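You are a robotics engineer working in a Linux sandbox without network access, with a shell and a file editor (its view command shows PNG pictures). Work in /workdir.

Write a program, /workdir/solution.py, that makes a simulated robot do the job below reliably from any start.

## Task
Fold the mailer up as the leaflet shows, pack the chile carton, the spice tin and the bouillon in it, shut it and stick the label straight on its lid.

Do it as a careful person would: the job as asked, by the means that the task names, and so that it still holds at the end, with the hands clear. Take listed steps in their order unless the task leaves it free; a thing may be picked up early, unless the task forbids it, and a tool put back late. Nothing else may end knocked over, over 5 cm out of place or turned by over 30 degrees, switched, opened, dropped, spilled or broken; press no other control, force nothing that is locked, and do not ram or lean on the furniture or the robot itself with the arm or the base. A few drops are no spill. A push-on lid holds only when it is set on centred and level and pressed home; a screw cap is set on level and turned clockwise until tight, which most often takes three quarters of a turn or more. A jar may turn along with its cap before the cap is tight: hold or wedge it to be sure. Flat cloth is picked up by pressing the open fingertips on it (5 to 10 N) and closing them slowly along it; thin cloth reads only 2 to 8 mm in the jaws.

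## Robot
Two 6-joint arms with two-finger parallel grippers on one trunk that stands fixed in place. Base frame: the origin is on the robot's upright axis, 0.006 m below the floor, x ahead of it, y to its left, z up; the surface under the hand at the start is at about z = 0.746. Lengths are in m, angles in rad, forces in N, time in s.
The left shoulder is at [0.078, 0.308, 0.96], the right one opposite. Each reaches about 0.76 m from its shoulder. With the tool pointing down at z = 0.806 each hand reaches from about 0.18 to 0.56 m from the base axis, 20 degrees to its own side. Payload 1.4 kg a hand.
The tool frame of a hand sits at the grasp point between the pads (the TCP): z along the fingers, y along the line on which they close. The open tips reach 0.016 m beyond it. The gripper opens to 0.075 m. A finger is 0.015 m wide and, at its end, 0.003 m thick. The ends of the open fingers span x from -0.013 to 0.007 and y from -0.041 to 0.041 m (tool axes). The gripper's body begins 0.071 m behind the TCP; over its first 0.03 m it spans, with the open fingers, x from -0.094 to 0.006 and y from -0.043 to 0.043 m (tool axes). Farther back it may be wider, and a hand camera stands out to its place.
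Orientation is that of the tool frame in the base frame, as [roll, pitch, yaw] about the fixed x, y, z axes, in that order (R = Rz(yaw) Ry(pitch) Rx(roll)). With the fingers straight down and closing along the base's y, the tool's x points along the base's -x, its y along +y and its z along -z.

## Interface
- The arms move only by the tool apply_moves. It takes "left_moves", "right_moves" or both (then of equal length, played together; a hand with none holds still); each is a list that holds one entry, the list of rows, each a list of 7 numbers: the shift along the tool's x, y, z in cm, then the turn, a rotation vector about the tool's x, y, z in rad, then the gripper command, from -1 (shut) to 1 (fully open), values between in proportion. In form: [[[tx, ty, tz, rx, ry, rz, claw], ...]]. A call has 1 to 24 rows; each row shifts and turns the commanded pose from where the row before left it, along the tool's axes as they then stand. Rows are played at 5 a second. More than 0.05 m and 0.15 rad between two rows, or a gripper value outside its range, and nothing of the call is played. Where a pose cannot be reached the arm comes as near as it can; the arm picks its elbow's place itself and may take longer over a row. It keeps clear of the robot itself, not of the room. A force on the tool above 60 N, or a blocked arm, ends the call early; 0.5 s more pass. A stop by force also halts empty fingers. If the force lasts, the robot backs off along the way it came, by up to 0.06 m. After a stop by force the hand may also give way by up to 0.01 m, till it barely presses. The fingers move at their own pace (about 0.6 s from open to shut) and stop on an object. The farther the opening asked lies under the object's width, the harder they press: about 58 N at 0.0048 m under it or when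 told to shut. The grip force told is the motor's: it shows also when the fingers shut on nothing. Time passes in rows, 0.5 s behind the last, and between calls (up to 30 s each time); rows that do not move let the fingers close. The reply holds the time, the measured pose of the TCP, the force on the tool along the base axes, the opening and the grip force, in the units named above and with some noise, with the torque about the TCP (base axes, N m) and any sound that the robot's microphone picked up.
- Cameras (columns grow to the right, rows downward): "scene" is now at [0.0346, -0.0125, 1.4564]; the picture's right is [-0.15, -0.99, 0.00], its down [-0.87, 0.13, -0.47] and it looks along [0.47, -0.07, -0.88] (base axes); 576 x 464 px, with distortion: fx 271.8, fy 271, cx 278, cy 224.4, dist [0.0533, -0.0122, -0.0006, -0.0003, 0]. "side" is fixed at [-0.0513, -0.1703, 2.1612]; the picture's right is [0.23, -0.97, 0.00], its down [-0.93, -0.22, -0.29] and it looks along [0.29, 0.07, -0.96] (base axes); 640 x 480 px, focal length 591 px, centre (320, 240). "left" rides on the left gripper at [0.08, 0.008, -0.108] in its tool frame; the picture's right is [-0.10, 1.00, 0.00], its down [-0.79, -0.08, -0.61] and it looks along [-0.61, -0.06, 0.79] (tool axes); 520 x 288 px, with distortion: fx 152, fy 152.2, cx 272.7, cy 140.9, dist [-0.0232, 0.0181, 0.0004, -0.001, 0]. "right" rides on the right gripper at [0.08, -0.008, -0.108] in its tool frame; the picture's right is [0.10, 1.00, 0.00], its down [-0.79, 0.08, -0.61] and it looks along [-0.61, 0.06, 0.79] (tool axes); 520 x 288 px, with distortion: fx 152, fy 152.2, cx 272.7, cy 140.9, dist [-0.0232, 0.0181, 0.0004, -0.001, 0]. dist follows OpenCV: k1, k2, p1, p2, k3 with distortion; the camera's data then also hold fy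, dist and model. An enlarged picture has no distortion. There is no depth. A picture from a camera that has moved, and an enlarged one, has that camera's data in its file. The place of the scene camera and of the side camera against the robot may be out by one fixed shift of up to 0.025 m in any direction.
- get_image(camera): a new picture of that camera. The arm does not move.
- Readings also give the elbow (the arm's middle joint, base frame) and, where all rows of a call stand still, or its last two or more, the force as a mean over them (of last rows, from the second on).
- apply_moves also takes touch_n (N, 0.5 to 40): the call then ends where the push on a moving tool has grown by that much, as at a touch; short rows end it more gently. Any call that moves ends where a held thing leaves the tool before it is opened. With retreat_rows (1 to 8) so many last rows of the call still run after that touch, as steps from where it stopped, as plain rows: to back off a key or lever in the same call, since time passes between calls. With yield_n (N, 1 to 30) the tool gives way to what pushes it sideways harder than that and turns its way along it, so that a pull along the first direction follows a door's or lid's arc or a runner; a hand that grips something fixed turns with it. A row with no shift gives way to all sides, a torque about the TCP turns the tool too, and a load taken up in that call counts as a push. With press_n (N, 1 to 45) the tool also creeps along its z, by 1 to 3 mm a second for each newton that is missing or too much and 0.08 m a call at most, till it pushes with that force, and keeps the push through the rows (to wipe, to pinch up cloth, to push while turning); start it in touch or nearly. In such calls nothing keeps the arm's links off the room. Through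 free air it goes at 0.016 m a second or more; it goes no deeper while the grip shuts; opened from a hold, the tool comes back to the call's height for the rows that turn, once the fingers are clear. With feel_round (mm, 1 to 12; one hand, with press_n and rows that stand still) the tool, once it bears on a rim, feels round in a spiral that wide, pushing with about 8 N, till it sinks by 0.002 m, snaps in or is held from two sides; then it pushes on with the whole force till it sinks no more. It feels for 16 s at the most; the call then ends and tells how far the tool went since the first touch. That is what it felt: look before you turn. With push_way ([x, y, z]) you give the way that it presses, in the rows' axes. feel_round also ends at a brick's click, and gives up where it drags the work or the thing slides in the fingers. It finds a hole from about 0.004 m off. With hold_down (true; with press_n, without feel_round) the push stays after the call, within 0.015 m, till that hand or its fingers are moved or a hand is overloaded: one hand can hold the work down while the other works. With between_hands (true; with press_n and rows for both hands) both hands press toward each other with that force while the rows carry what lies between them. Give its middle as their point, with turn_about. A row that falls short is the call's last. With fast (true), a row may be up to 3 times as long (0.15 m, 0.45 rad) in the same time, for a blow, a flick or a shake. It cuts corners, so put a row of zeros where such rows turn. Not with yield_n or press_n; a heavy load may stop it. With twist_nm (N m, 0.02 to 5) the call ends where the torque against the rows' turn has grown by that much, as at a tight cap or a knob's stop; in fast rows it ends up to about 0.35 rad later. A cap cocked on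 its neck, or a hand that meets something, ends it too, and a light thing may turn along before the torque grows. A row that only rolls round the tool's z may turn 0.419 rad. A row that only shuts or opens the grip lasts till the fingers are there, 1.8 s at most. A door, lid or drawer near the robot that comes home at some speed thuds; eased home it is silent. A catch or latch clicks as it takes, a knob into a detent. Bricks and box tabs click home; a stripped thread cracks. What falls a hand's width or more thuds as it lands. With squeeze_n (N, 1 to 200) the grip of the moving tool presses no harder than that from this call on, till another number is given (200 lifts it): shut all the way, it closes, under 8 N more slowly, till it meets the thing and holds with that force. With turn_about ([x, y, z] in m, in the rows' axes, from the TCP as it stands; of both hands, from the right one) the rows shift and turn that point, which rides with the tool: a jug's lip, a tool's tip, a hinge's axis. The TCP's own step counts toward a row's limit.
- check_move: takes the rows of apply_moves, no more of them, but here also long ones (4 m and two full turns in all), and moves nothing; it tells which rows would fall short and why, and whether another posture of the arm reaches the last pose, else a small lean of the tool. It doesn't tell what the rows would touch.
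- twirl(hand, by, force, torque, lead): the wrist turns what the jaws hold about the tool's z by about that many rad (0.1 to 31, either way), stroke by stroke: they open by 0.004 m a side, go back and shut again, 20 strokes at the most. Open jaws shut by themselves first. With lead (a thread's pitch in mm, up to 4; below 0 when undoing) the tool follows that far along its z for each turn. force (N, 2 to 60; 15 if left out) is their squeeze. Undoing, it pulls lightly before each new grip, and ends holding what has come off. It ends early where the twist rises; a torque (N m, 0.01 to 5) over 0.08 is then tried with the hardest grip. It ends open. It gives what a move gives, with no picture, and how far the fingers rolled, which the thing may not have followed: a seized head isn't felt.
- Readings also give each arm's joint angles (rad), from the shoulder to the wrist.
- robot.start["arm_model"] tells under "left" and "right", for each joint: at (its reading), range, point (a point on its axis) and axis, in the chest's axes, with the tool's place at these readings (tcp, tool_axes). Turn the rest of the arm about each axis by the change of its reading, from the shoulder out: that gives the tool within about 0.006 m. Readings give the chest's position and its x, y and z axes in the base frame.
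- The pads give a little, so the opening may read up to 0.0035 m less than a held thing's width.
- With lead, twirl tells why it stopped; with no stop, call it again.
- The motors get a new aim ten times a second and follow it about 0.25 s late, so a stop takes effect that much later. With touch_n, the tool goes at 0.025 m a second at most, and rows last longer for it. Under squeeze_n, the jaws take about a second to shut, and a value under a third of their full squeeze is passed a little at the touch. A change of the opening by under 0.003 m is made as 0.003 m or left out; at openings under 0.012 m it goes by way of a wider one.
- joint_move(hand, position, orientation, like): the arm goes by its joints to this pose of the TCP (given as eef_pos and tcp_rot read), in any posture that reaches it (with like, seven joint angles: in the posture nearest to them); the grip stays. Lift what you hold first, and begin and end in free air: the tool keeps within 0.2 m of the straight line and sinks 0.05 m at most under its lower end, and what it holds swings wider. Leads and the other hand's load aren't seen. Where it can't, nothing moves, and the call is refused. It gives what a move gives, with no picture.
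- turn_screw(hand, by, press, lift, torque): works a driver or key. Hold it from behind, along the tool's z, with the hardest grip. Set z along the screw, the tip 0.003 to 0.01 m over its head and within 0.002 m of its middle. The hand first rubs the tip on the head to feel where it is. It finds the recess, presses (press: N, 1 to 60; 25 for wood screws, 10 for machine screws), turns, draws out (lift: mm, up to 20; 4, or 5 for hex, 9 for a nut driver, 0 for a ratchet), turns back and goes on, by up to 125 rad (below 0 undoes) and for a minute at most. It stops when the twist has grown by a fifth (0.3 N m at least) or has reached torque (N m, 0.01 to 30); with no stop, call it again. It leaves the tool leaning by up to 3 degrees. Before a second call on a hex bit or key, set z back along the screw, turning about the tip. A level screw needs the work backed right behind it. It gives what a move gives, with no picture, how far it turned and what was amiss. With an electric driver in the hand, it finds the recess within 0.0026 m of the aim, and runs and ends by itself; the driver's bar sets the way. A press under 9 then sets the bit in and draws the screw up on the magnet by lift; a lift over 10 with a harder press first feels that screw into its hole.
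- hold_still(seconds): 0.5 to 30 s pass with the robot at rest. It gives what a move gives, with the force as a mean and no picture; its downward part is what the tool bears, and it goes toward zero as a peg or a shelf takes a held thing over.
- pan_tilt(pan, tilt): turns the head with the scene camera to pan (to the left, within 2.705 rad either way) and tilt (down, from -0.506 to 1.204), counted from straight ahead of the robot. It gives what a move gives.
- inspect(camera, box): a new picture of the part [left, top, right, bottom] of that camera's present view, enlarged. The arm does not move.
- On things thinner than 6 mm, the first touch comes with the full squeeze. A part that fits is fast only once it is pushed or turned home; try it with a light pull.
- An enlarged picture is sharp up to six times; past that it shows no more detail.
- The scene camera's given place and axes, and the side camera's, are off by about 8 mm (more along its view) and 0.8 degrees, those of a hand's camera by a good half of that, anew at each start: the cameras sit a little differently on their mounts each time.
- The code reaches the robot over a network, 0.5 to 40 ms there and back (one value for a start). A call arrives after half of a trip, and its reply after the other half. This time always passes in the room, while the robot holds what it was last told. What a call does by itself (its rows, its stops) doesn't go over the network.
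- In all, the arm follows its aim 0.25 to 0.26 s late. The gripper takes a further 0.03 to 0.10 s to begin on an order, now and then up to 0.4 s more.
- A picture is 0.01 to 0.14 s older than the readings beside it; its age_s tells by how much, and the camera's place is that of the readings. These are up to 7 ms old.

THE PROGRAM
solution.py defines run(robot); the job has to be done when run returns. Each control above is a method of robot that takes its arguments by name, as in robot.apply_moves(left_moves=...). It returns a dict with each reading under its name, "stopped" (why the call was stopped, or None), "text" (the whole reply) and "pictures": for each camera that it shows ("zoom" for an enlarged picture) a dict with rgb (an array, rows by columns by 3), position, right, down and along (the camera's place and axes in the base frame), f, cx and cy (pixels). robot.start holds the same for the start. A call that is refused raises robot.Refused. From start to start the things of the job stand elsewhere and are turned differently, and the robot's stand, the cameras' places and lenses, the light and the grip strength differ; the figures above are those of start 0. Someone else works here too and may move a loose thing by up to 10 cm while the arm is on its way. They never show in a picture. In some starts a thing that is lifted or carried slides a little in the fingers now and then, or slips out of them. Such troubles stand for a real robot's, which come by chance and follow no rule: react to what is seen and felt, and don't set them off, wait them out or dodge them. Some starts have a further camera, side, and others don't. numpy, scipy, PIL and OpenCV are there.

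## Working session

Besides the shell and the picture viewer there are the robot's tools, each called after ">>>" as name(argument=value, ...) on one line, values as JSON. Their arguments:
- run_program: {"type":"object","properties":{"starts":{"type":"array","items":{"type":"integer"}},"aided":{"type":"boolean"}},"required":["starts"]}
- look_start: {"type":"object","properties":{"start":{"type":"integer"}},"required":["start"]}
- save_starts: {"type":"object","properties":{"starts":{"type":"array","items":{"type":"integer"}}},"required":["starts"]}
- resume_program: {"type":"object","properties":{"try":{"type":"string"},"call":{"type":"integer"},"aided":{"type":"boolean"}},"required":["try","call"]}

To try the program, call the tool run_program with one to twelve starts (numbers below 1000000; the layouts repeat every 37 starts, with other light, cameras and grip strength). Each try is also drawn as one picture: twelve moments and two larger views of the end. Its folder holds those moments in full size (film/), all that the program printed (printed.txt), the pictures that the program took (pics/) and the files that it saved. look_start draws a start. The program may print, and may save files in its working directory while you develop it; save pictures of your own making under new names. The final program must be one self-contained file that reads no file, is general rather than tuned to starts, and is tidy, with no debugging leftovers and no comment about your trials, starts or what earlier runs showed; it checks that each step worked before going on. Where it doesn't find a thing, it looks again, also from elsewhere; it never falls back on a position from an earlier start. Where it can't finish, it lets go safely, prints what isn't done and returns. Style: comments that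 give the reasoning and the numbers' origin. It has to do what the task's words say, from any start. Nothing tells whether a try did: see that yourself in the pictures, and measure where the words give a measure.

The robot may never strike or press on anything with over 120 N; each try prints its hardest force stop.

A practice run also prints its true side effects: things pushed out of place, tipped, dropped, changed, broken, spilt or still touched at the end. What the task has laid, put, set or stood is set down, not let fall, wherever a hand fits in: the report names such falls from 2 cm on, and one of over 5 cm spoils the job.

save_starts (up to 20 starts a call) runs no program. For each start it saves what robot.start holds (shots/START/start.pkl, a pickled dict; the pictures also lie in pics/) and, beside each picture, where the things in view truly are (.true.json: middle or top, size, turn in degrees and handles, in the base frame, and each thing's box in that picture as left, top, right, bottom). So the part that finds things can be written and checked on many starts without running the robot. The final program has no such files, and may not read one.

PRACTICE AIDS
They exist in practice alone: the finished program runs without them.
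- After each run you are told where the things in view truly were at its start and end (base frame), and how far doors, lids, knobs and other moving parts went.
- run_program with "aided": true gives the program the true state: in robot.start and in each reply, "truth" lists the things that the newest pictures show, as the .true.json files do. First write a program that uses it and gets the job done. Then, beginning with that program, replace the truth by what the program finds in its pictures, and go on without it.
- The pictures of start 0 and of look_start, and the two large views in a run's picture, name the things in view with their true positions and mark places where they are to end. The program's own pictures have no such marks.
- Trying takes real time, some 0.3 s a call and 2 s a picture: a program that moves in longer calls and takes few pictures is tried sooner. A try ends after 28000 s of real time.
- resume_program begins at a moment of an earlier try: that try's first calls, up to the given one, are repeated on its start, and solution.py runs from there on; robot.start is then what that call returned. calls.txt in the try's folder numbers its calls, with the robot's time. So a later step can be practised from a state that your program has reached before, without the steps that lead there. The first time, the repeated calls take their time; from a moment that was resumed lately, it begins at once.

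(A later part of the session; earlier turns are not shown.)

```bash
cd /workdir && cat src/15_arm.py src/35_plan.py
```

```text
# Every hand pose below is that of the middle of the fingers' end, in the tool's axes.
TIP = frame(pos=(1 * MM, 0, 16 * MM))

# A moving joint trails its command by about this much (rad), which is its friction over its stiffness.
FRICTION_LAG = np.array([4, 21, 12, 11, 13, 11]) * MM
STIFFNESS = np.array([80, 80, 80, 10, 10, 10])       # N m a rad, from the force readings when pressing on the table

# Expected size of each error of an arm: a shift and a turn of each of its six links (a joint's zero is the
# turn about its axis), joint zeros, play, sag per N m of gravity, and the shift and turn of the camera's mount.
ERROR_SIZES = np.concatenate([np.tile([0.0015] * 3 + [0.008] * 3, 6), [0.015, 0.015, 0.02, 0.04, 0.04, 0.04],
                              [0.003] * 6, [1e-6, 0.0015, 0.0015, 0.008, 0.008, 1e-6], [0.004] * 3 + [0.008] * 3])
MOUNT_ERROR = slice(54, 60)
NO_LOAD = np.zeros((0, 3))


class Arm:
    """What is known of one arm: its errors, its last reading and the command it holds."""

    def __init__(self, side, start):
        self.side = side
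        self.sign = 1 if side == "right" else -1        # its side along the mailer's x
        self.chain = Chain(start["arm_model"][side], np.array(start["chest position"]))
        self.set_errors(np.zeros(len(ERROR_SIZES)))
        self.lag = FRICTION_LAG.copy()
        self.way = np.zeros(6)      # which way each joint was last driven, -1 to 1
        self.trim = np.zeros(6)     # what the readings asked to be added to the command
        self.push = np.zeros(3)     # the force (N) that the fingertips are to exert
        self.claw = 1.0
        self.holding = False
        self.load = NO_LOAD         # points on what it carries, in the hand's frame
        self.mount = None           # its camera's told pose in the hand's frame
        self.read(start)
        self.adopt()

    def read(self, reply):
        rot = Rotation.from_euler("xyz", reply[self.side + "_tcp_rot"]).as_matrix()
        self.told = frame(rot, reply[self.side + "_eef_pos"])
        self.q = self.chain.solve(self.told)[0]
        self.width = reply[self.side + "_grip_width"]
        self.force = np.array(reply.get(self.side + "_mean force", reply[self.side + "_force"]))

    def adopt(self):
        """Take the measured pose as the commanded one, as the robot does after a stop."""
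        self.command, self.aim, self.goal = self.told, self.q, self.pose
        self.way, self.trim, self.push = np.zeros(6), np.zeros(6), np.zeros(3)

    def set_errors(self, errors):
        self.errors = errors
        self.offsets = errors[36:42] + np.sum(errors[:36].reshape(6, 6)[:, 3:] * self.chain.axes, axis=1)
        self.bends = [frame(pos=point) @ small_pose(v) @ frame(pos=-point)
                      for point, v in zip(self.chain.points, errors[:36].reshape(6, 6))]

    def weight_torques(self, q):
        """Gravity's torque at each joint, from rough link masses (kg); the calibration scales it."""
        tool, points, axes = self.chain.links(q)
        places = np.array([points[0], (points[1] + points[2]) / 2, (points[2] + points[3]) / 2, points[4],
                           carry(tool, self.chain.wrist), carry(tool, [-0.04, 0, -0.08])])
        masses = np.triu(np.tile([0, 1.4, 1.0, 0.45, 0.35, 0.7], (6, 1)))
        levers = masses @ places - masses.sum(1)[:, None] * points
        return 9.81 * (axes[:, 1] * levers[:, 0] - axes[:, 0] * levers[:, 1])

    def true_pose(self, q, way=0, torques=None):
        """Where the fingertips truly are at these joint readings."""
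        zeros, play, sag = self.errors[36:54].reshape(3, 6)
        angles = q + zeros + play * way + sag * (self.weight_torques(q) if torques is None else torques)
        pose = np.eye(4)
        for bend, point, axis, angle in zip(self.bends, self.chain.points, self.chain.axes, angles - self.chain.zero):
            rot = turn(axis, angle)
            pose = pose @ bend @ frame(rot, point - rot @ point)
        return pose @ self.chain.tool @ TIP

    @property
    def pose(self):
        return self.true_pose(self.q, self.way)

    def angles_for(self, pose, way=0):
        """The joint readings at which the fingertips are truly at this pose, and their margin to the limits."""
        nominal = pose @ inverse(TIP)
        for _ in range(3):
            q = self.chain.solve(nominal)[0]
            nominal = pose @ inverse(self.true_pose(q, way)) @ self.chain.pose(q)
        return self.chain.solve(nominal)

    def roughly(self, pose):
        """As angles_for, but quicker and to a degree or so: for planning."""
        q, margin = self.chain.solve(pose @ inverse(TIP))
        return q - self.offsets, margin

    def lead_for(self, q, push):
        """How far each joint's command has to lead for the fingertips to exert a force."""
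        tool, points, axes = self.chain.links(q)
        return np.cross(axes, (tool @ TIP)[:3, 3] - points) @ push / STIFFNESS

    def row_to(self, q):
        """The row that brings the joints to q: each is led by its friction lag the way it is going."""
        self.way = np.clip(self.way + (q - self.aim) / 0.002, -1, 1)
        self.aim = q
        lead = self.lag * self.way + self.trim + self.lead_for(q, self.push)
        pose = self.chain.pose(np.clip(q + lead, *(self.chain.limits + (0.02, -0.02)).T))
        step, self.command = inverse(self.command) @ pose, pose
        spin = Rotation.from_matrix(step[:3, :3]).as_rotvec()
        return [*map(float, 100 * step[:3, 3]), *map(float, spin), float(self.claw)]


def halves(row):
    """Two rows that together make this one."""
    shift, spin = np.array(row[:3]) / 2, np.array(row[3:6]) / 2
    later = Rotation.from_rotvec(-spin).apply(shift)
    return [[*map(float, part), *map(float, spin), row[6]] for part in (shift, later)]


def pointing(along, edge):
    """Tool axes with the fingers pointing along one direction and their straight edge (camera side) toward another."""
    z = unit(along)
    x = unit(edge - z * (z @ edge))
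    return np.column_stack([x, np.cross(z, x), z])


def leaning(arm, out, back=0, spin=0):
    """Tool axes (in the mailer's) of a hand that leans to its own side and back toward the robot, in degrees.
    Its camera is on the robot's side; a spin of 90 brings that to the hand's own side."""
    return (turn(EY, arm.sign * out * DEG) @ turn(EX, back * DEG) @ turn(EZ, arm.sign * spin * DEG)
            @ pointing(-EZ, -EY))


def claw_for(opening):
    return float(np.clip(opening / 0.0375 - 1, -1, 1))


class Step:
    """A pose for the fingertips, the force (N) and the opening (m) they are to have there, and the fewest rows to it."""

    def __init__(self, pose, push=None, opening=None, rows=1, folds=None):
        self.pose, self.push, self.opening, self.rows, self.folds = pose, push, opening, rows, folds

    def held(self, seconds):
        return [self, Step(self.pose, self.push, rows=round(5 * seconds), folds=self.folds)]


class Hands:
    """Moves both arms along paths of true fingertip poses."""

    def __init__(self, robot):
        self.robot = robot
        self.arms = {side: Arm(side, robot.start) for side in SIDES}
        self.left, self.right = self.arms["left"], self.arms["right"]
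        self.clicks = 0

    def read(self, reply):
        self.clicks += reply["text"].count("click")
        for arm in self.arms.values():
            arm.read(reply)

    def play(self, rows, **options):
        try:
            reply = self.robot.apply_moves(**{arm.side + "_moves": [r] for arm, r in rows.items()}, **options)
        except self.robot.Refused as refusal:
            reply = self.robot.hold_still(seconds=0.5) | {"stopped": str(refusal)}
        self.read(reply)
        short = [arm for arm in rows if arm.side + " hand out of reach" in reply["text"]]
        for arm in self.arms.values() if reply["stopped"] else short:
            self.restate(arm)
        return reply["stopped"] or ("out of reach" if short else None)

    def restate(self, arm):
        """After a stop or a row that fell short the robot's commanded pose is unknown: give it outright."""
        angles = Rotation.from_matrix(arm.told[:3, :3]).as_euler("xyz")
        arm.adopt()
        try:
            self.read(self.robot.joint_move(hand=arm.side, position=arm.told[:3, 3].tolist(), orientation=angles.tolist()))
        except self.robot.Refused:
            pass

    def move(self, paths, pace=0.025, by_joints=False, rest=2, **options):
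        """Take each arm through its steps (equally many for each), at up to `pace` m a row; tell why it stopped."""
        paths = {arm: [s if isinstance(s, Step) else Step(s) for s in (path if isinstance(path, list) else [path])]
                 for arm, path in paths.items()}
        rows = {arm: [] for arm in paths}
        for steps in zip(*paths.values()):
            legs = [(arm, step, arm.angles_for(step.pose, arm.way)[0]) for arm, step in zip(paths, steps)]
            count = 1
            for arm, step, angles in legs:
                # A row may turn 0.15 rad; 0.1 leaves room for the friction leads changing sides.
                gap = inverse(arm.goal) @ step.pose
                spin = max(np.linalg.norm(rotvec(gap[:3, :3])), *np.abs(angles - arm.aim))
                count = max(count, step.rows, np.linalg.norm(gap[:3, 3]) / pace, spin / 0.1)
            count = int(np.ceil(count))
            for arm, step, angles in legs:
                aim, push, claw = arm.aim, arm.push, arm.claw
                if np.allclose(step.pose, arm.goal):
                    angles = aim
                for t in np.arange(1, count + 1) / count:
                    if step.push is not None:
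                        arm.push = push + t * (step.push - push)
                    if step.opening is not None:
                        arm.claw = claw + t * (claw_for(step.opening) - claw)
                    if by_joints or angles is aim:
                        rows[arm].append(arm.row_to(aim + t * (angles - aim)))
                    else:
                        rows[arm].append(arm.row_to(arm.angles_for(blend(arm.goal, step.pose, t), arm.way)[0]))
                arm.goal = step.pose
        for arm in rows:
            rows[arm] += [[0.0] * 6 + [float(arm.claw)]] * rest
        holds = {arm: Step(arm.goal, arm.push, rows=3) for arm in self.arms.values() if arm not in rows and arm.push.any()}
        stopped = self.play_all(rows, **options)
        if stopped and holds:       # a stop also lets off the hand that stood still
            self.move(holds)
        return stopped

    def play_all(self, rows, **options):
        """Play any number of rows, halving those that are too long for one."""
        steps, todo = [], list(zip(*rows.values()))
        while todo:
            step = todo.pop(0)
            if all(np.linalg.norm(row[:3]) < 4.9 and np.linalg.norm(row[3:6]) < 0.148 for row in step):
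                steps.append(step)
            else:
                todo[:0] = zip(*map(halves, step))
        for first in range(0, len(steps), 24):
            stopped = self.play(dict(zip(rows, map(list, zip(*steps[first:first + 24])))), **options)
            if stopped:
                return stopped
        return None

    def settle(self, *arms, within=0.8 * MM, tries=3):
        """In free air: correct the command by the readings until the fingertips are where they should be."""
        for _ in range(tries):
            off = [arm for arm in arms if np.linalg.norm(arm.pose[:3, 3] - arm.goal[:3, 3]) > within]
            if not off:
                return
            for arm in off:
                error = arm.aim - arm.q
                moves = np.abs(error) > 0.0012
                onward = moves & (error * arm.way > 0)
                arm.trim = np.clip(np.where(onward, arm.trim + error, np.where(moves, 0, arm.trim)), -0.03, 0.03)
                arm.way = np.where(moves & ~onward, np.sign(error), arm.way)
            self.play_all({arm: [arm.row_to(arm.aim), arm.row_to(arm.aim)] for arm in off})


# ------------------------------------------------------------- keeping clear

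def hand_surface():
    """Points (m) all over a shut hand and its camera, and for each the finger it moves with (-1, 1; 0 for none)."""
    points = []
    for back in (1, 8, 16, 26, 36, 46, 54, 64, 76):        # each finger is a plate with one straight and one slanting edge
        slant, thick = np.interp(back, (0, 54, 64), (-6, -58, -94)), np.interp(back, (0, 16, 66), (2.3, 5.5, 25))
        points += [(x, side * y, -back, side) for x in np.linspace(slant, 6, int((6 - slant) / 13) + 2)
                   for side in (-1, 1) for y in (0, thick)]
    points += [(x, y, -back, 0) for back in (87, 102, 117) for x in np.linspace(-95, 5, 8) for y in np.linspace(-44, 44, 7)
               if back == 87 or abs(y) == 44 or x in (-95, 5)]
    points += [(x, y, -back, 0) for x in (68, 85, 102) for y in (-28, -9, 9, 28) for back in (116, 135, 155)]
    points += [(x, y, -130, 0) for x in (20, 36, 52) for y in (-15, 15)]
    return np.array(points)[:, :3] * MM, np.array(points)[:, 3:] * EY / 2


HAND_POINTS, HAND_SPREAD = hand_surface()
FINGERS = [np.flatnonzero(side * HAND_SPREAD[:, 1] > 0) for side in (-1, 1)]
# Balls cover each arm, for keeping the two apart; they were sized to agree with check_move. These (tool axes) are
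# those of the two fingers, the gripper's body, its camera and, the last two, its motors.
HAND_BALLS = np.array([(0, 1, 0), (0, -1, 0), (-25, 1, -40), (-25, -1, -40), (-75, 19, -75), (-75, -19, -75), (-10, 16, -80),
                       (-10, -16, -80), (86, 0, -125), (36, 0, -120), (-44, 0, -130), (-45, 0, -175)]) * MM
BALL_SPREAD = np.outer([1, -1] * 3 + [0] * 6, EY / 2)
BALL_RADII = np.array([11, 11, 32, 32, 27, 27, 31, 31, 24, 20, 34, 34, 49, 31, 39, 32, 65, 58]) * MM
GRIPPER_BALLS, ARM_BALLS = slice(10), slice(10, None)


def arm_balls(arm, q, opening=0):
    """The middles of the balls round the hand, the wrist's two motors, the forearm and the elbow's motor."""
    tool, (_, _, elbow, pitch, yaw, _), axes = arm.chain.links(q)
    forearm = turn(axes[2], 0.24) @ (elbow - pitch)     # it runs past the elbow, 60 mm off its axis
    return np.vstack([carry(tool, HAND_BALLS + opening * BALL_SPREAD), pitch, yaw + 0.85 * (yaw - carry(tool, arm.chain.wrist)),
                      pitch + np.outer((0.19, 0.48, 0.86), forearm), elbow - 0.03 * axes[2]])


def ball_gaps(balls, others, real):
    """Each ball's gap to the other arm in any of some postures. The robot itself lets the two grippers meet,
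    so between those only real postures count."""
    gaps = np.linalg.norm(balls[:, None] - others[:, None], axis=-1).min(0, initial=1) - BALL_RADII - BALL_RADII[:, None]
    if not real:
        gaps[GRIPPER_BALLS, GRIPPER_BALLS] = 1
    return gaps.min(1)


def sides_of(corners):
    """Outward normals of a convex polygon's sides, and their distances from the origin."""
    corners = corners[:, :2]
    runs = np.roll(corners, -1, axis=0) - corners
    normals = runs[:, ::-1] * (1, -1) / np.linalg.norm(runs, axis=1, keepdims=True)
    normals *= np.sign(np.sum((corners - corners.mean(0)) * normals, axis=1, keepdims=True))
    return normals, np.sum(corners * normals, axis=1)


PANEL_SIDES = {name: sides_of(panel[3]) for name, panel in PANELS.items()}
PANEL_DOTS = {name: np.array([dot for dot in grid_mm(range(-220, 235, 24), range(-120, 317, 24)) if np.all(normals @ dot[:2] < offsets)]).reshape(-1, 3)
              for name, (normals, offsets) in PANEL_SIDES.items()}


CUBE = grid_mm(*[(-1000, 1000)] * 3)


class Block:
    """A box-shaped thing: its pose and half its size."""

    def __init__(self, pose, size):
        self.pose, self.half = pose, np.divide(size, 2)

    def corners(self, wider=0):
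        return carry(self.pose, CUBE * (self.half + wider))

    def distance(self, points):
        beyond = np.abs(carry(inverse(self.pose), points)) - self.half
        return np.linalg.norm(np.maximum(beyond, 0), axis=-1) + np.minimum(beyond.max(-1), 0)


class Flap:
    """A panel of the mailer where it stands."""

    def __init__(self, name, pose):
        self.name, self.back = name, inverse(pose)

    def distance(self, points):
        """The points start with a hand's. Card is thin, so a finger that has points on both sides counts as through."""
        local, (normals, offsets) = carry(self.back, points), PANEL_SIDES[self.name]
        beside, above = (local[:, :2] @ normals.T - offsets).max(1), local[:, 2]
        gaps = np.hypot(np.maximum(beside, 0), above)
        for finger in FINGERS if gaps.min() < 10 * MM else ():
            facing = finger[beside[finger] < 0]
            if len(facing) and above[facing].min() < 0 < above[facing].max():
                through = facing[above[facing] * (above[facing].max() + above[facing].min()) <= 0]
                gaps[through] = -np.minimum(gaps[through], -beside[through])
        return gaps - CARD / 2


def raised_flaps(mailer, folds=None):
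    frames = mailer.folded(folds)
    return [Flap(name, mailer.pose @ frames[name]) for name, panel in PANELS.items()
            if mailer.pose[2, 2] < 0.99 or max(panel[3] @ frames[name][2, :3]) + frames[name][2, 3] > 8 * MM]


# Seen face on and far from the floor, the open lid's parts are known only to about 14 mm.
LID_PARTS = {"lid", "tuck flap", "left lid wing", "right lid wing"}

# The plate that carries the arms juts out over the table. The hands also stay out from under it.
PLATE = Block(frame(pos=(0, 0, 0.82)), (0.32, 1.1, 0.2))


def shortfall(gaps, wanted):
    """By how many mm the nearest gap is under the wanted one; further such gaps add a little, to show the way out."""
    short = np.maximum(wanted - gaps / MM, 0)
    return short.max(initial=0) + 0.03 * short.sum()


class Room:
    """All that the arms have to keep clear of."""

    def __init__(self, mailer, table):
        self.mailer, self.table, self.things = mailer, table, {}
        self.slack = 0.025      # how much farther to keep from things as long as the arms' errors are unknown
        self.caution = 0.0      # and how much farther from the robot itself, once it has refused a move

    def body_strains(self, balls, others, real=True):
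        """`others` are the other arm's balls in its real postures and in its commanded ones."""
        kind, apart = "" if real else "pushing ", np.minimum(ball_gaps(balls, others[0], real), ball_gaps(balls, others[1], False))
        return {kind + "plate": shortfall(PLATE.distance(balls) - BALL_RADII - self.caution, 17),
                kind + "arm": shortfall(apart - self.caution, 22)}

    def strains(self, arm, pose, q, opening, flaps, others, touch={}, load=NO_LOAD):
        """How much (about mm) a hand's pose and its arm's posture lack of the wanted gaps.
        `touch` tells for things and flaps how many mm of the fingers may touch them."""
        balls, radii = arm_balls(arm, q, opening), BALL_RADII[ARM_BALLS]
        hand = np.vstack([HAND_POINTS + opening * HAND_SPREAD, load])
        points = np.vstack([carry(pose, hand), balls[ARM_BALLS]])
        sizes = np.append(np.zeros(len(hand)), radii)
        behind = np.concatenate([-HAND_POINTS[:, 2] / MM, np.zeros(len(load)), np.full(len(radii), 200)])
        out = self.body_strains(balls, others)
        out["table"] = shortfall((points[:, 2] - sizes)[behind > 40] - self.table, 12)
        for name, thing in [*self.things.items(), *((flap.name, flap) for flap in flaps)]:
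            slack = self.slack + (name in LID_PARTS and LID_PARTS.isdisjoint(touch)) * 0.014
            gaps, beyond = thing.distance(points) - sizes - slack, behind - touch.get(name, -50)
            if gaps.min() < 8 * MM:
                out[name] = max(out.get(name, 0), shortfall(gaps[beyond > 0], np.minimum(beyond[beyond > 0] / 7, 8)))
        return out


def reluctance(free, settings):
    """A small cost for settings that are not the preferred ones."""
    return 4 * sum(((settings[name] - preferred) / (most - least)) ** 2 for name, (preferred, least, most) in free.items())


def search(cost, free, start=None):
    """The values of the `free` settings, each (preferred, least, most), that cost least: a pattern search from
    the preferred ones, and from random ones as long as these leave a real strain."""
    preferred, low, high = np.array(list(free.values()), float).reshape(-1, 3).T
    span, random = high - low, np.random.default_rng(0)

    def total(values):
        settings = dict(zip(free, values))
        return cost(settings) + reluctance(free, settings)

    def descend(values):
        least = total(values)
        for share in (0.2, 0.1, 0.05, 0.025):
            moved = least > 0.3
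            while moved:
                moved = False
                for change in np.vstack([np.diag(span), -np.diag(span)]) * share:
                    tried = np.clip(values + change, low, high)
                    if (tried != values).any() and (worth := total(tried)) < least - 0.02:
                        values, least, moved = tried, worth, True
        return least, values

    least, best = descend(preferred if start is None else np.array([start[name] for name in free]))
    for _ in range(2):
        if least > 7:
            worth, values = descend(min(random.uniform(low, high, (40, len(span))), key=total))
            if worth < least:
                least, best = worth, values
    return dict(zip(free, best))
```

```bash
cd /workdir && cat src/47_job.py; cat tk; cat sm | head -30
```

```text
# ---------------------------------------------- keeping track of the things

ROUGH_TABLE = 0.742     # from the robot's description, to about 0.01 m; the calibration measures it


class Job(Mover):
    """Moves the arms, and keeps up what is known of the mailer and of the things around it."""

    def __init__(self, robot):
        super().__init__(Hands(robot), Room(Mailer(frame(pos=ROUGH_TABLE * EZ)), ROUGH_TABLE))
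        self.eyes = Eyes(self.hands, self.room)
        self.covered = set()        # creases that no longer show
        self.hiding = []            # the corners, in its frame, of things that lie in or on the mailer
        self.seen_angles = dict(self.mailer.angles)
        self.work_place = None      # the pose in which the blank is to be folded

    def lookouts(self):
        """Cameras to look with (None is the head's): as they stand, and then with each hand somewhere else."""
        yield from (None, self.left, self.right)
        for shift in ((0.02, 0.2, 0), (0.14, -0.04, 0), (-0.02, -0.1, 0.03)):
            for arm in (self.left, self.right):
                self.travel(arm, shifted(self.rest_pose(arm), np.multiply(shift, (1, arm.sign, 1))))
                yield from (None, arm)

    def recheck(self, name, camera=None, thing=None):
        """Look closely where a thing is thought to be, and tell whether it is there; None if that place is hidden."""
        least = 0.87 if name not in PACKS else 0.75 if thing else 0.62     # a new place needs the better match
        thing = thing or self.room.things[name]
        view = self.eyes.view(camera, thing.corners(0.03), [name])
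        if name in PACKS:
            shown, (match, pose) = share_shown(view, thing), fit_pack(view, name, thing)
        else:
            shown, (match, pose) = share_shown(view, thing.label()), fit_feeder(view, thing)
        found = bool(match > least) if shown > 0.6 else None
        if found:
            self.room.things[name] = type(thing)(pose, 2 * thing.half)
        return found

    def has_moved(self, name, camera=None):
        before = self.room.things[name].corners()
        return self.recheck(name, camera) is False or np.abs(self.room.things[name].corners() - before).max() > 0.01

    def update(self, name):
        """Find a thing anew unless the first camera that shows its place shows it there."""
        sightings = (self.recheck(name, camera) for camera in (None, self.right, self.left))
        if name not in self.room.things or not next((found for found in sightings if found is not None), True):
            self.find(name)
            self.park(self.left, self.right)

    def find(self, name):
        """Find a pack or the feeder, wherever it is."""
        if name in self.room.things and self.recheck(name):
            return
        for camera in self.lookouts():
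            view = self.eyes.view(camera, wanted=[name])
            score, thing = seek_pack(view, self.room.table, name, PACKS[name]) if name in PACKS else seek_feeder(view, self.room.table)
            if score > 0.25 and self.recheck(name, camera, thing) and (camera is None or self.recheck(name) is not False):
                return
        raise Trouble(f"the {name} is not to be seen")

    def find_leaflet(self):
        """It only has to be kept clear of: if it does not show, it is not where the hands work."""
        sightings = []
        for camera in (None, self.right):
            view = self.eyes.view(camera, wanted=["leaflet"])
            view.open *= 1 - cv2.dilate(view.paint(self.mailer.looks(view.pose[:3, 3])), np.ones((9, 9)))
            sightings.append(seek_leaflet(view, self.room.table))
        score, leaflet = max(sightings, key=lambda sighting: sighting[0])
        if score > 0.33:
            self.room.things["leaflet"] = leaflet

    def look(self, expected={}):
        """Measure the mailer's place and creases. `expected` are the angles of those that were just worked.
        From above alone, heights are uncertain: so parked hands also look, from the sides."""
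        mailer = self.mailer
        mailer.angles |= expected
        standing = {flap.name for flap in raised_flaps(mailer)} | set(expected)
        creases = [name for name in PANELS if name in standing - self.covered and "wall top" not in name]
        unsure = [name for name in creases if name in expected or expected and "wing" in name]      # a touch will turn a wing
        cameras = [None] + [arm for arm in (self.left, self.right) if creases and self.parked(arm)]
        before = {name: self.seen_angles[name] for name in creases}
        for count, guess in enumerate(Mailer(mailer.pose, mailer.angles | angles) for angles in ({}, {}, before)):
            if count:
                guess.pose = seek_mailer(self.eyes.view(), guess, (place_of(guess.pose), (0.15, 0.15, 60 * DEG)))[1]
            space = around(np.vstack([guess.corners(), Mailer(guess.pose, guess.angles | before).corners()]), 0.03)
            views = [self.eyes.view(camera, space) for camera in cameras]
            for view in views:
                view.open *= 1 if view is views[0] else 0.6     # the hands' places are known less well
                for corners in self.hiding:
                    view.open *= 1 - view.paint([(carry(guess.pose, corners), 1)])
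            match, seen = fit_mailer(views, guess, creases, unsure)
            if match > 0.85:
                mailer.pose, mailer.angles, self.seen_angles = seen.pose, seen.angles, dict(seen.angles)
                return
        raise Trouble("the mailer does not look as it should")

    def look_if_still(self):
        """Look again once a hand has arrived: someone may have moved the mailer meanwhile."""
        before = self.mailer.pose
        self.look()
        if np.linalg.norm(place_of(inverse(before) @ self.mailer.pose) * (1, 1, 0.1)) > 0.012:
            raise Trouble("the mailer has moved")


def insist(job, what, done, act, creases=(), tries=3):
    """Do a step, and again as long as the pictures do not show it done. `creases` are those that it may move."""
    for _ in range(tries):
        if done():
            return
        try:
            act()
        except Trouble as trouble:
            print(f"While trying to {what}: {trouble}.")
        job.withdraw(job.left, job.right)
        job.look({name: job.mailer.angles[name] for name in creases})
    if not done():
        raise Trouble(f"could not {what}")


def survey(job):
    """Find everything roughly, with the hands out of the view."""
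    job.hands.move({arm: Step(job.rest_pose(arm), opening=0) for arm in (job.left, job.right)}, pace=0.04, by_joints=True)
    job.hands.robot.pan_tilt(pan=0, tilt=1.05)
    job.wait(1)
    for camera in job.lookouts():
        score, job.mailer.pose = seek_mailer(job.eyes.view(camera), job.mailer, ANYWHERE)
        if score > 0.65:
            break
    else:
        raise Trouble("the flat mailer is not to be seen")
    job.find_leaflet()
    job.find("label feeder")
    job.park(job.left, job.right)


def viewing_poses(job, arm, count):
    """Poses of a hand, as varied as those it will work in, from which its camera sees much of the blank's outline."""
    random, poses = np.random.default_rng(1), []
    outline, view = carry(job.mailer.pose, EDGE_POINTS), job.eyes.view(arm)
    for _ in range(4000):
        along = np.multiply(random.uniform((-0.5, -0.4, -1), (0.8, 1, -1)), (1, arm.sign, 1))
        at = random.uniform((0.27, -0.24, 0.065), (0.54, 0.03, 0.13)) * (1, arm.sign, 1) + job.mailer.pose[:3, 3] * (0, 0.6, 1)
        pose = frame(pointing(along, turn(EZ, arm.sign * random.uniform(-1.2, 2.4)) @ -EX), at)
        shown = view.shows(view.project(outline, pose @ arm.mount), 10) & (np.linalg.norm(outline - at, axis=1) < 0.32)
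        if shown.sum() > 130 and sum(job.strains(arm, [Step(pose)]).values()) == 0:
            poses.append(pose)
        if len(poses) == count:
            break
    return poses


def photograph_blank(job, arm):
    """Shots of the blank for fit_errors, and where the fingers' end shows in them."""
    poses, shots, views, correction = viewing_poses(job, arm, 18), [], [], NO_MOVE
    while poses:
        job.travel(arm, poses.pop(np.argmin([np.abs(arm.roughly(pose)[0] - arm.aim).max() for pose in poses])), rest=2)
        view = job.eyes.view(arm)
        view.pose = view.told @ correction
        views.append(view)
        spread = locate_camera(view, job.mailer)
        if spread is not None:
            correction = inverse(view.told) @ view.pose
            shots.append((arm, arm.q, arm.way, inverse(job.mailer.pose) @ view.pose, spread))
    job.park(arm)
    if len(shots) < 10:
        raise Trouble(f"the {arm.side} camera does not show the flat mailer clearly")
    corner = np.array([5.5, 0, -0.5]) * MM      # the fingers' foremost point as the camera sees them
    return shots, (corner, view.ray(finger_apex(views, view.project(corner, arm.mount))))


def calibrate(job):
    """The fingertips are up to 20 mm from where they are read, and the card's edge is 3 mm high. So the flat blank serves
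    as a pattern to measure the errors of both arms and of the head's camera."""
    mailer, arms = job.mailer, (job.left, job.right)
    job.look()
    before = mailer.corners()
    taken = {arm: photograph_blank(job, arm) for arm in arms}
    job.look()
    if np.abs(mailer.corners() - before).max() > 2 * MM:
        raise Trouble("the mailer was moved while it served as a pattern")
    measured = fit_errors([shot for arm in arms for shot in taken[arm][0]], mailer.pose, {arm: taken[arm][1] for arm in arms})
    mailer.pose, job.eyes.fix = measured, measured @ inverse(mailer.pose) @ job.eyes.fix
    for arm in arms:
        arm.goal = arm.true_pose(arm.aim, arm.way)
    view = job.eyes.view(points=around(mailer.corners(), 0.02))
    if locate_camera(view, mailer) is None:
        raise Trouble("the head's camera does not show the flat mailer clearly")
    job.eyes.fix = view.pose @ inverse(job.eyes.whole["scene"].told)
    job.room.table, job.room.slack = mailer.pose[2, 3] - CARD / 2, 0


def getting_ready(job):
    survey(job)
    insist(job, "measure the arms' errors", lambda: job.room.slack == 0, lambda: calibrate(job))
    job.find_leaflet()
    for name in ("label feeder", *PACKS):
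        job.find(name)
    job.park(job.left, job.right)


#!/bin/bash
# ./tk start from to: compact tuck log
W=300 ./lq "$@" | grep -v recheck | sed 's/ tuck_in//;s/ f[-0-9,]*//g;s/\([lr]\)-\?[0-9]*,71,48 e\([-0-9]*,[-0-9]*\),[-0-9]*/b\2/;s/MAI\([-0-9]*,[-0-9]*\),[0-9]*/M\1/;s/ |//' | cut -c1-${W:-100}
#!/bin/bash
# ./sm [run]: one summary paragraph for each start of the newest run
r=${1:-$(ls -d runs/* | tail -1 | sed 's/runs.//;s/_.*//')}
for d in runs/${r}_*; do echo "## $d: $(grep "^==\|^>>\|^FAIL\|^place\|^easiest\|strain\|^!!" $d/log.txt | sed 's/^== \([a-z_]*\) call \([0-9]*\).*/[\1 \2]/;s/While trying to //;s/the commanded pose is now the measured one//;s/travel strain/T/' | cut -c1-${W:-130} | uniq | tr '\n' ';' | cut -c1-${N:-1500})"; done
```

```bash
cd /workdir && sed -n 1,260p src/50_fold.py
```

```text
# ------------------------------------------------------- folding up the tray

# A crease springs back to about 0.58 of the angle at which it was held for some seconds. So each is folded to
# about 150 degrees to rest at 90. The steps below give mm and degrees in the mailer's frame, and forces in N.

class Fold(Manoeuvre):
    """A manoeuvre that is to leave some creases at these angles; the first of them at no less than `least`."""

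    def __init__(self, arm, make, touch, leaves, least, play=Job.move, **free):
        super().__init__(arm, make, touch, **free)
        self.leaves, self.least, self.play, self.crease = leaves, least, play, next(iter(leaves))
        self.tries = 0
        self.secure = lambda: True      # what else has to hold


def swaying(**leans):
    """Settings for a hand's lean at the start of a manoeuvre and at its end."""
    return leans | {"last_" + name: value for name, value in leans.items()}


def swayed(arm, leans, share):
    share = np.clip(share, 0, 1)
    return leaning(arm, *((1 - share) * leans[name] + share * leans["last_" + name] for name in ("out", "back", "spin")))


def pressing(x, y, force):
    """A way to hold the mailer: pressed on the table, where that is clear of the other hand's steps."""
    def hold(job, arm, beside):
        def make(x, y, out, back, spin):
            above, near, on = (job.mailer.hand((x, y, z), leaning(arm, out, back, spin)) for z in (30, 10, 3))
            return [Step(above, opening=0), Step(near, rows=2), Step(on, rows=3), Step(on, counter - force * EZ)]

        # The table's friction alone takes only about 9 N, so the hold also pulls against half of the other hand's push.
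        pushes = np.array([NO_PUSH] + [step.push for step in beside if step.push is not None])
        counter = (pushes.max(0) + pushes.min(0)) * (-0.5, -0.5, 0)
        *steps, last = job.steps_for(Manoeuvre(arm, make, x=x, y=y, out=(30, 0, 42), back=(15, -15, 35), spin=(0, -90, 130)), beside)
        job.reach(arm, steps[0])
        job.move(arm, steps[1:], rest=0)
        if arm.pose[2, 3] > arm.goal[2, 3] + 0.012:
            raise Trouble("something is in the holding hand's way")
        # The robot calls a press that needs too great a lead "blocked" and lets off: then press less.
        for less in (0, 5, 10):
            if not job.hands.move({arm: Step(last.pose, last.push + less * EZ, rows=4)}):
                break

    return hold


def fold_in_turn(job, hold, *folds):
    """Make some folds with one hand while the other holds the mailer."""
    mailer, arm = job.mailer, folds[0].arm

    def left_to_do():
        return [fold for fold in folds if mailer.angles[fold.crease] < fold.least or not fold.secure()]

    def attempt():
        making_room(job)
        todo, before, steps = left_to_do(), dict(mailer.angles), []
        for fold in todo:
            steps += job.steps_for(fold)
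            mailer.angles |= fold.leaves
        mailer.angles = before
        job.steadying = job.other(arm)
        hold(job, job.steadying, steps)
        job.look_if_still()
        for fold in todo:
            first, *steps = job.steps_for(fold)
            job.reach(arm, first)
            fold.tries += 1
            fold.play(job, arm, steps)
            mailer.angles |= fold.leaves
            job.park(arm)
            if fold is not todo[-1]:
                job.look(fold.leaves)
            if fold in left_to_do():
                break

    insist(job, "fold the " + " and the ".join(dict.fromkeys(fold.crease for fold in folds)), lambda: not left_to_do(), attempt,
           [name for fold in folds for name in fold.leaves], tries=5 + len(folds))


def prise(job, arm, edge, lift, tries):
    """The tip is blunt and cannot wedge under flat card. So it lifts the edge by friction, by `lift` mm, and eases off:
    the crease's own friction then keeps the edge a good mm off the table, which is enough for the tip.
    Tells how far the table and the edge were felt to be from where they were expected."""
    def go(*steps, rest=0):
        job.move(arm, moved(steps, felt), rest=rest)
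        return (arm.pose - arm.goal)[:3, 3]

    felt, inward, rise = np.zeros(3), job.mailer.way(edge.inward), -1
    felt += (go(edge.step(-3 - tries, 8), edge.step(-2 - tries, -2, (0, -1)), rest=2) - 2 * MM) * EZ
    go(edge.step(0, rise, (3.5, 0)), rest=2)
    top = arm.pose[2, 3] + lift * MM
    while rise < lift + 8 and (short := (top - arm.pose[2, 3]) / MM) > 0.5:      # the joints stick, so go by the readings
        rise += max(short, 1.2)
        lag = go(edge.step(0, rise, (3.5, 0), rows=2))
    felt += np.clip(lag @ inward - 2 * MM, -4 * MM, 2 * MM) * inward
    go(edge.step(0, rise, rows=8), edge.step(-4.5, rise, rows=4), edge.step(-3.5, -2, (0, -1)), edge.step(0, -2, (5, -1)))
    return felt


def front_wall_lift(job, arm):
    def edge_at(x):
        return Edge(job.mailer, (arm.sign * x, -129.4), EY, arm.sign * EX, fork=38, ramp=9)

    def make(x, ramp, lean):
        def behind(angle, force, radius=None):
            # As the wall rises the tip also draws toward the crease, and so works its way under.
            run, rise = polar(radius or np.interp(angle, (0, 10, 60), (62, 61, 50)), angle)
            return edge_at(x).step(63 - run, rise, polar(force, np.interp(angle, (0, 25, 60, 150), (-5, 32, 25, -60))),
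                                   np.interp(angle, (60, 100), (ramp, 10)), np.interp(angle, (25, 100), (0, lean)),
                                   folds={"front wall": angle})

        now = job.mailer.angles["front wall"]
        first = edge_at(x).step(-6, 30) if now < 5 else moved([behind(max(now - 20, 0), 0, 75)], 0.02 * EZ)[0]
        # A crease that has been folded before resists fully only from where that ended.
        pushes = [behind(angle, np.interp(angle, (now, now / 0.58), (0, 5.8)) if now > 5 else 5.8)
                  for angle in (0, 10, 25, 40, 55, 70, 90, 110, 128) if angle > now - 25]
        # Past 145 degrees the ears would buckle.
        return [first, *pushes, *behind(144, 5.8).held(15), behind(115, 3), behind(90, 0), behind(70, 0), behind(66, 0, 85)]

    def play(job, arm, steps):
        if job.mailer.angles["front wall"] < 5:
            steps = moved(steps, prise(job, arm, edge_at(fold.settings["x"]), (3.4, 2.7, 2)[fold.tries % 3], fold.tries))
            leads = {}
            for step in steps[:3]:
                job.bear_on({arm: step}, leads, unit(step.push)[None])
                if leads[arm] @ unit(step.push) < -14 * MM:      # nothing takes up the push
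                    raise Trouble("the finger has slipped off")
            del steps[:3]
        job.move(arm, steps)

    fold = Fold(arm, make, {"front wall": 40}, {"front wall": 83, "left front ear": -5, "right front ear": -5}, 72, play,
                x=(26, 24, 40), ramp=(22, 12, 24), lean=(25, 0, 35))
    return fold


def by_front_wall(job, arm, beside):
    """A way to hold the mailer once its front wall is up. This also sets that wall almost upright:
    if it leant inward at all, the side walls would catch on it."""
    def make(x, lean):
        above, on = (on_front_wall(job.mailer, arm, x, lean, radius) for radius in (85, 36))
        return [Step(above, opening=0.03), Step(on), Step(on_front_wall(job.mailer, arm, x, lean, 36, 87), -15 * EZ, 0.003)]

    above, on, down = job.steps_for(Manoeuvre(arm, make, {"front wall": 50, "lid": 0}, x=(25, 0, 65), lean=(20, 0, 38)), beside)
    job.reach(arm, above)
    job.move(arm, [on], rest=0)
    job.grip(arm, 35)
    job.move(arm, [Step(shifted(down.pose, (arm.pose - on.pose)[:3, 3]), down.push, rows=3)])
    job.mailer.angles["front wall"] = max(job.mailer.angles["front wall"], 88)


def tipped(pose, degrees):
    """A pose of the blank with its left side raised about its right edge; below 0, the other way round."""
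    edge = np.sign(degrees) * 0.2 * EX
    return pose @ frame(pos=edge) @ frame(turn(EY, degrees * DEG)) @ frame(pos=-edge)


def blank_tipping(job, place):
    """Lift the blank's left side by its front wall, draw it to a place and set it down."""
    mailer = job.mailer

    def make(x, lean):
        def at(pose, **more):
            return on_front_wall(Mailer(pose, mailer.angles), job.right, x, lean, **more)

        return [Step(at(mailer.pose, radius=85), opening=0.04), Step(at(mailer.pose), rows=3),
                Step(at(tipped(mailer.pose, 13)), opening=0, rows=5), Step(at(tipped(place, 13))),
                Step(at(place, angle=80), rows=6), Step(at(place, angle=80), opening=0.04, rows=3), Step(at(place, radius=85, angle=80))]

    return Manoeuvre(job.right, make, {"front wall": 40}, x=(30, 25, 60), lean=(15, 0, 35))


def on_lower_finger(mailer, y, ahead, back=14, load=0, out=0, slope=0):
    """The open left hand with the lid on its lower finger, at some angle of the back wall. That finger's inner face is level:
    the loose blank would slide off a finger's back."""
    folds = {"back wall": back, "lid": 10 * load}
    lid = mailer.folded(folds)["lid"]
    at = carry(lid, np.array([-70 - ahead / 4, y, -2]) * MM) / MM - (*polar(out, ahead), 0)
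    rot = pointing((*polar(1, ahead), -slope), (0, -1, (14 - back) / 200 + slope * (0.3 + np.sin(ahead * DEG))))
    return Step(mailer.hand(at, rot, (6, 37, 0)), mailer.way(2.5 * load * lid[:3, 2]), 0.074, 2, folds if load else None)


def start_back_wall(job):
    """The back wall has no free edge, so it is raised by the lid. To let a left finger in under that, past the weak
    crease of the wing, the right hand tips the blank up; then it changes over to holding the floor."""
    def lifting(y, ahead):
        return [on_lower_finger(mailer, y, ahead, *at) for at in ((14,), (25, 0.7), (38, 1), (52, 1), (64, 1), (64, 1), (48, 0.5), (24,), (20, 0, 100))]

    def entering(ahead, slope):
        """The hand goes in sloping, which keeps its camera over the raised side of the blank."""
        return [on_lower_finger(Mailer(flat, mailer.angles), lift.settings["y"], ahead, back, 0, out, slope) for back, out in ((17, 100), (8, 12))]

    mailer, left, right = job.mailer, job.left, job.right
    making_room(job)
    tipping = job.steps_for(blank_tipping(job, job.work_place))
    job.reach(right, tipping[0])
    job.look_if_still()
    job.move(right, tipping[1:2])
    job.grip(right, 30)
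    job.steadying, lag = right, right.pose - right.goal
    job.move(right, tipping[2:4])
    mailer.pose = flat = shifted(job.work_place, (right.pose - right.goal - lag)[:3, 3] * (1, 1, 0))
    lift = Manoeuvre(left, lifting, {"left lid wing": 90, "lid": 90}, y=(220, 200, 225), ahead=(10, 0, 40))
    level, *later = job.steps_for(lift)
    try:
        mailer.pose = tipped(flat, 13)
        near, under = job.steps_for(Manoeuvre(left, entering, lift.touch, ahead=(lift.settings["ahead"], 0, 40), slope=(0.55, 0.1, 0.55)))
        job.reach(left, near)
    finally:
        mailer.pose = flat
    job.move(left, [under], rest=0)
    job.move_both({right: tipping[4:], left: [level] * 3})
    right.holding, mailer.angles["back wall"] = False, 14
    pressing((0, -40, 50), (10, -15, 30), 22)(job, right, later)
    job.look()
    job.move(left, lift.steps())
    mailer.angles["back wall"] = 27


def under_lid(mailer, back, ahead, down, load=1.0, out=0):
    """The left fingers under the lid, with the back wall at some angle. They are level, so as to spare the wing's weak crease."""
    folds = {"back wall": back, "lid": load * np.interp(back, (0, 31, 70, 125), (0, 10, 10, 4)), "left lid wing": 25 * load * (back < 60)}
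    lid = mailer.folded(folds)["lid"]
    x, depth = np.interp(back, (12, 25, 50), (-108, -80, -70)), np.interp(back, (12, 50), (10, 5))
    y = np.interp(back, (70, 125), (205, 135))      # at last by its crease, or it would bend down on the front wall
    at = carry(lid, np.array([x, y, -depth]) * MM) / MM
    push = mailer.way(350 / (y - 66.5) * load * min(1, back / 31) * lid[:3, 2])
    rot = pointing((*polar(1, ahead), -np.interp(back, (12, 25, 40, 80, 125), (0.3, 0.05, 0, 0.1, down))), -EY)
    return Step(mailer.hand(at - (*polar(out, ahead), 0), rot), push, 0, folds=folds)


def back_wall_push(job):
    def make(ahead, last_ahead, down):
        def at(back, **more):
            return under_lid(job.mailer, back, np.interp(back, (50, 110), (ahead, last_ahead)), down, **more)

        now = job.mailer.angles["back wall"]
        steps = moved([at(now - 7, load=0, out=out) for out in (100, 0)], 0)
        steps += [at(back, load=min((back - now) / 35, 1)) for back in (55, 70, 85, 100, 115, 130) if back > now]
        return steps + at(148).held(15) + [at(120, load=0.7), at(105, load=0.4), at(90, load=0.2), at(73, load=0), at(73, load=0, out=100)]

    return Fold(job.left, make, {"left lid wing": 120, "lid": 40}, {"back wall": 83, "lid": 0, "left back ear": -5, "right back ear": -5},
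                76, ahead=(10, 0, 35), last_ahead=(-10, -25, 15), down=(0.5, 0.2, 0.9))


def ear_push(job, arm, end):
    """Push an ear round with the shut fingers; `end` is -1 at the front wall and 1 at the back wall.
    The push is low and far out: higher up it would tip the wall, till the ear's corner locked on the card below."""
    mailer, name = job.mailer, f"{arm.side} {'front' if end < 0 else 'back'} ear"

    def make(**leans):
        def behind(angle, force=0.0, up=0):
            ear = mailer.folded({name: angle})[name]
            at = carry(ear, np.array([arm.sign * 151, end * 88, -6]) * MM) / MM
            return Step(mailer.hand(at + up * EZ, swayed(arm, leans, angle / 155)), mailer.way(force * ear[:3, 2]), 0,
                        folds={name: max(angle, now)})

        now = mailer.angles[name]
        *pushes, last = (behind(angle, 1.4) for angle in np.linspace(now, 157, 7))
```

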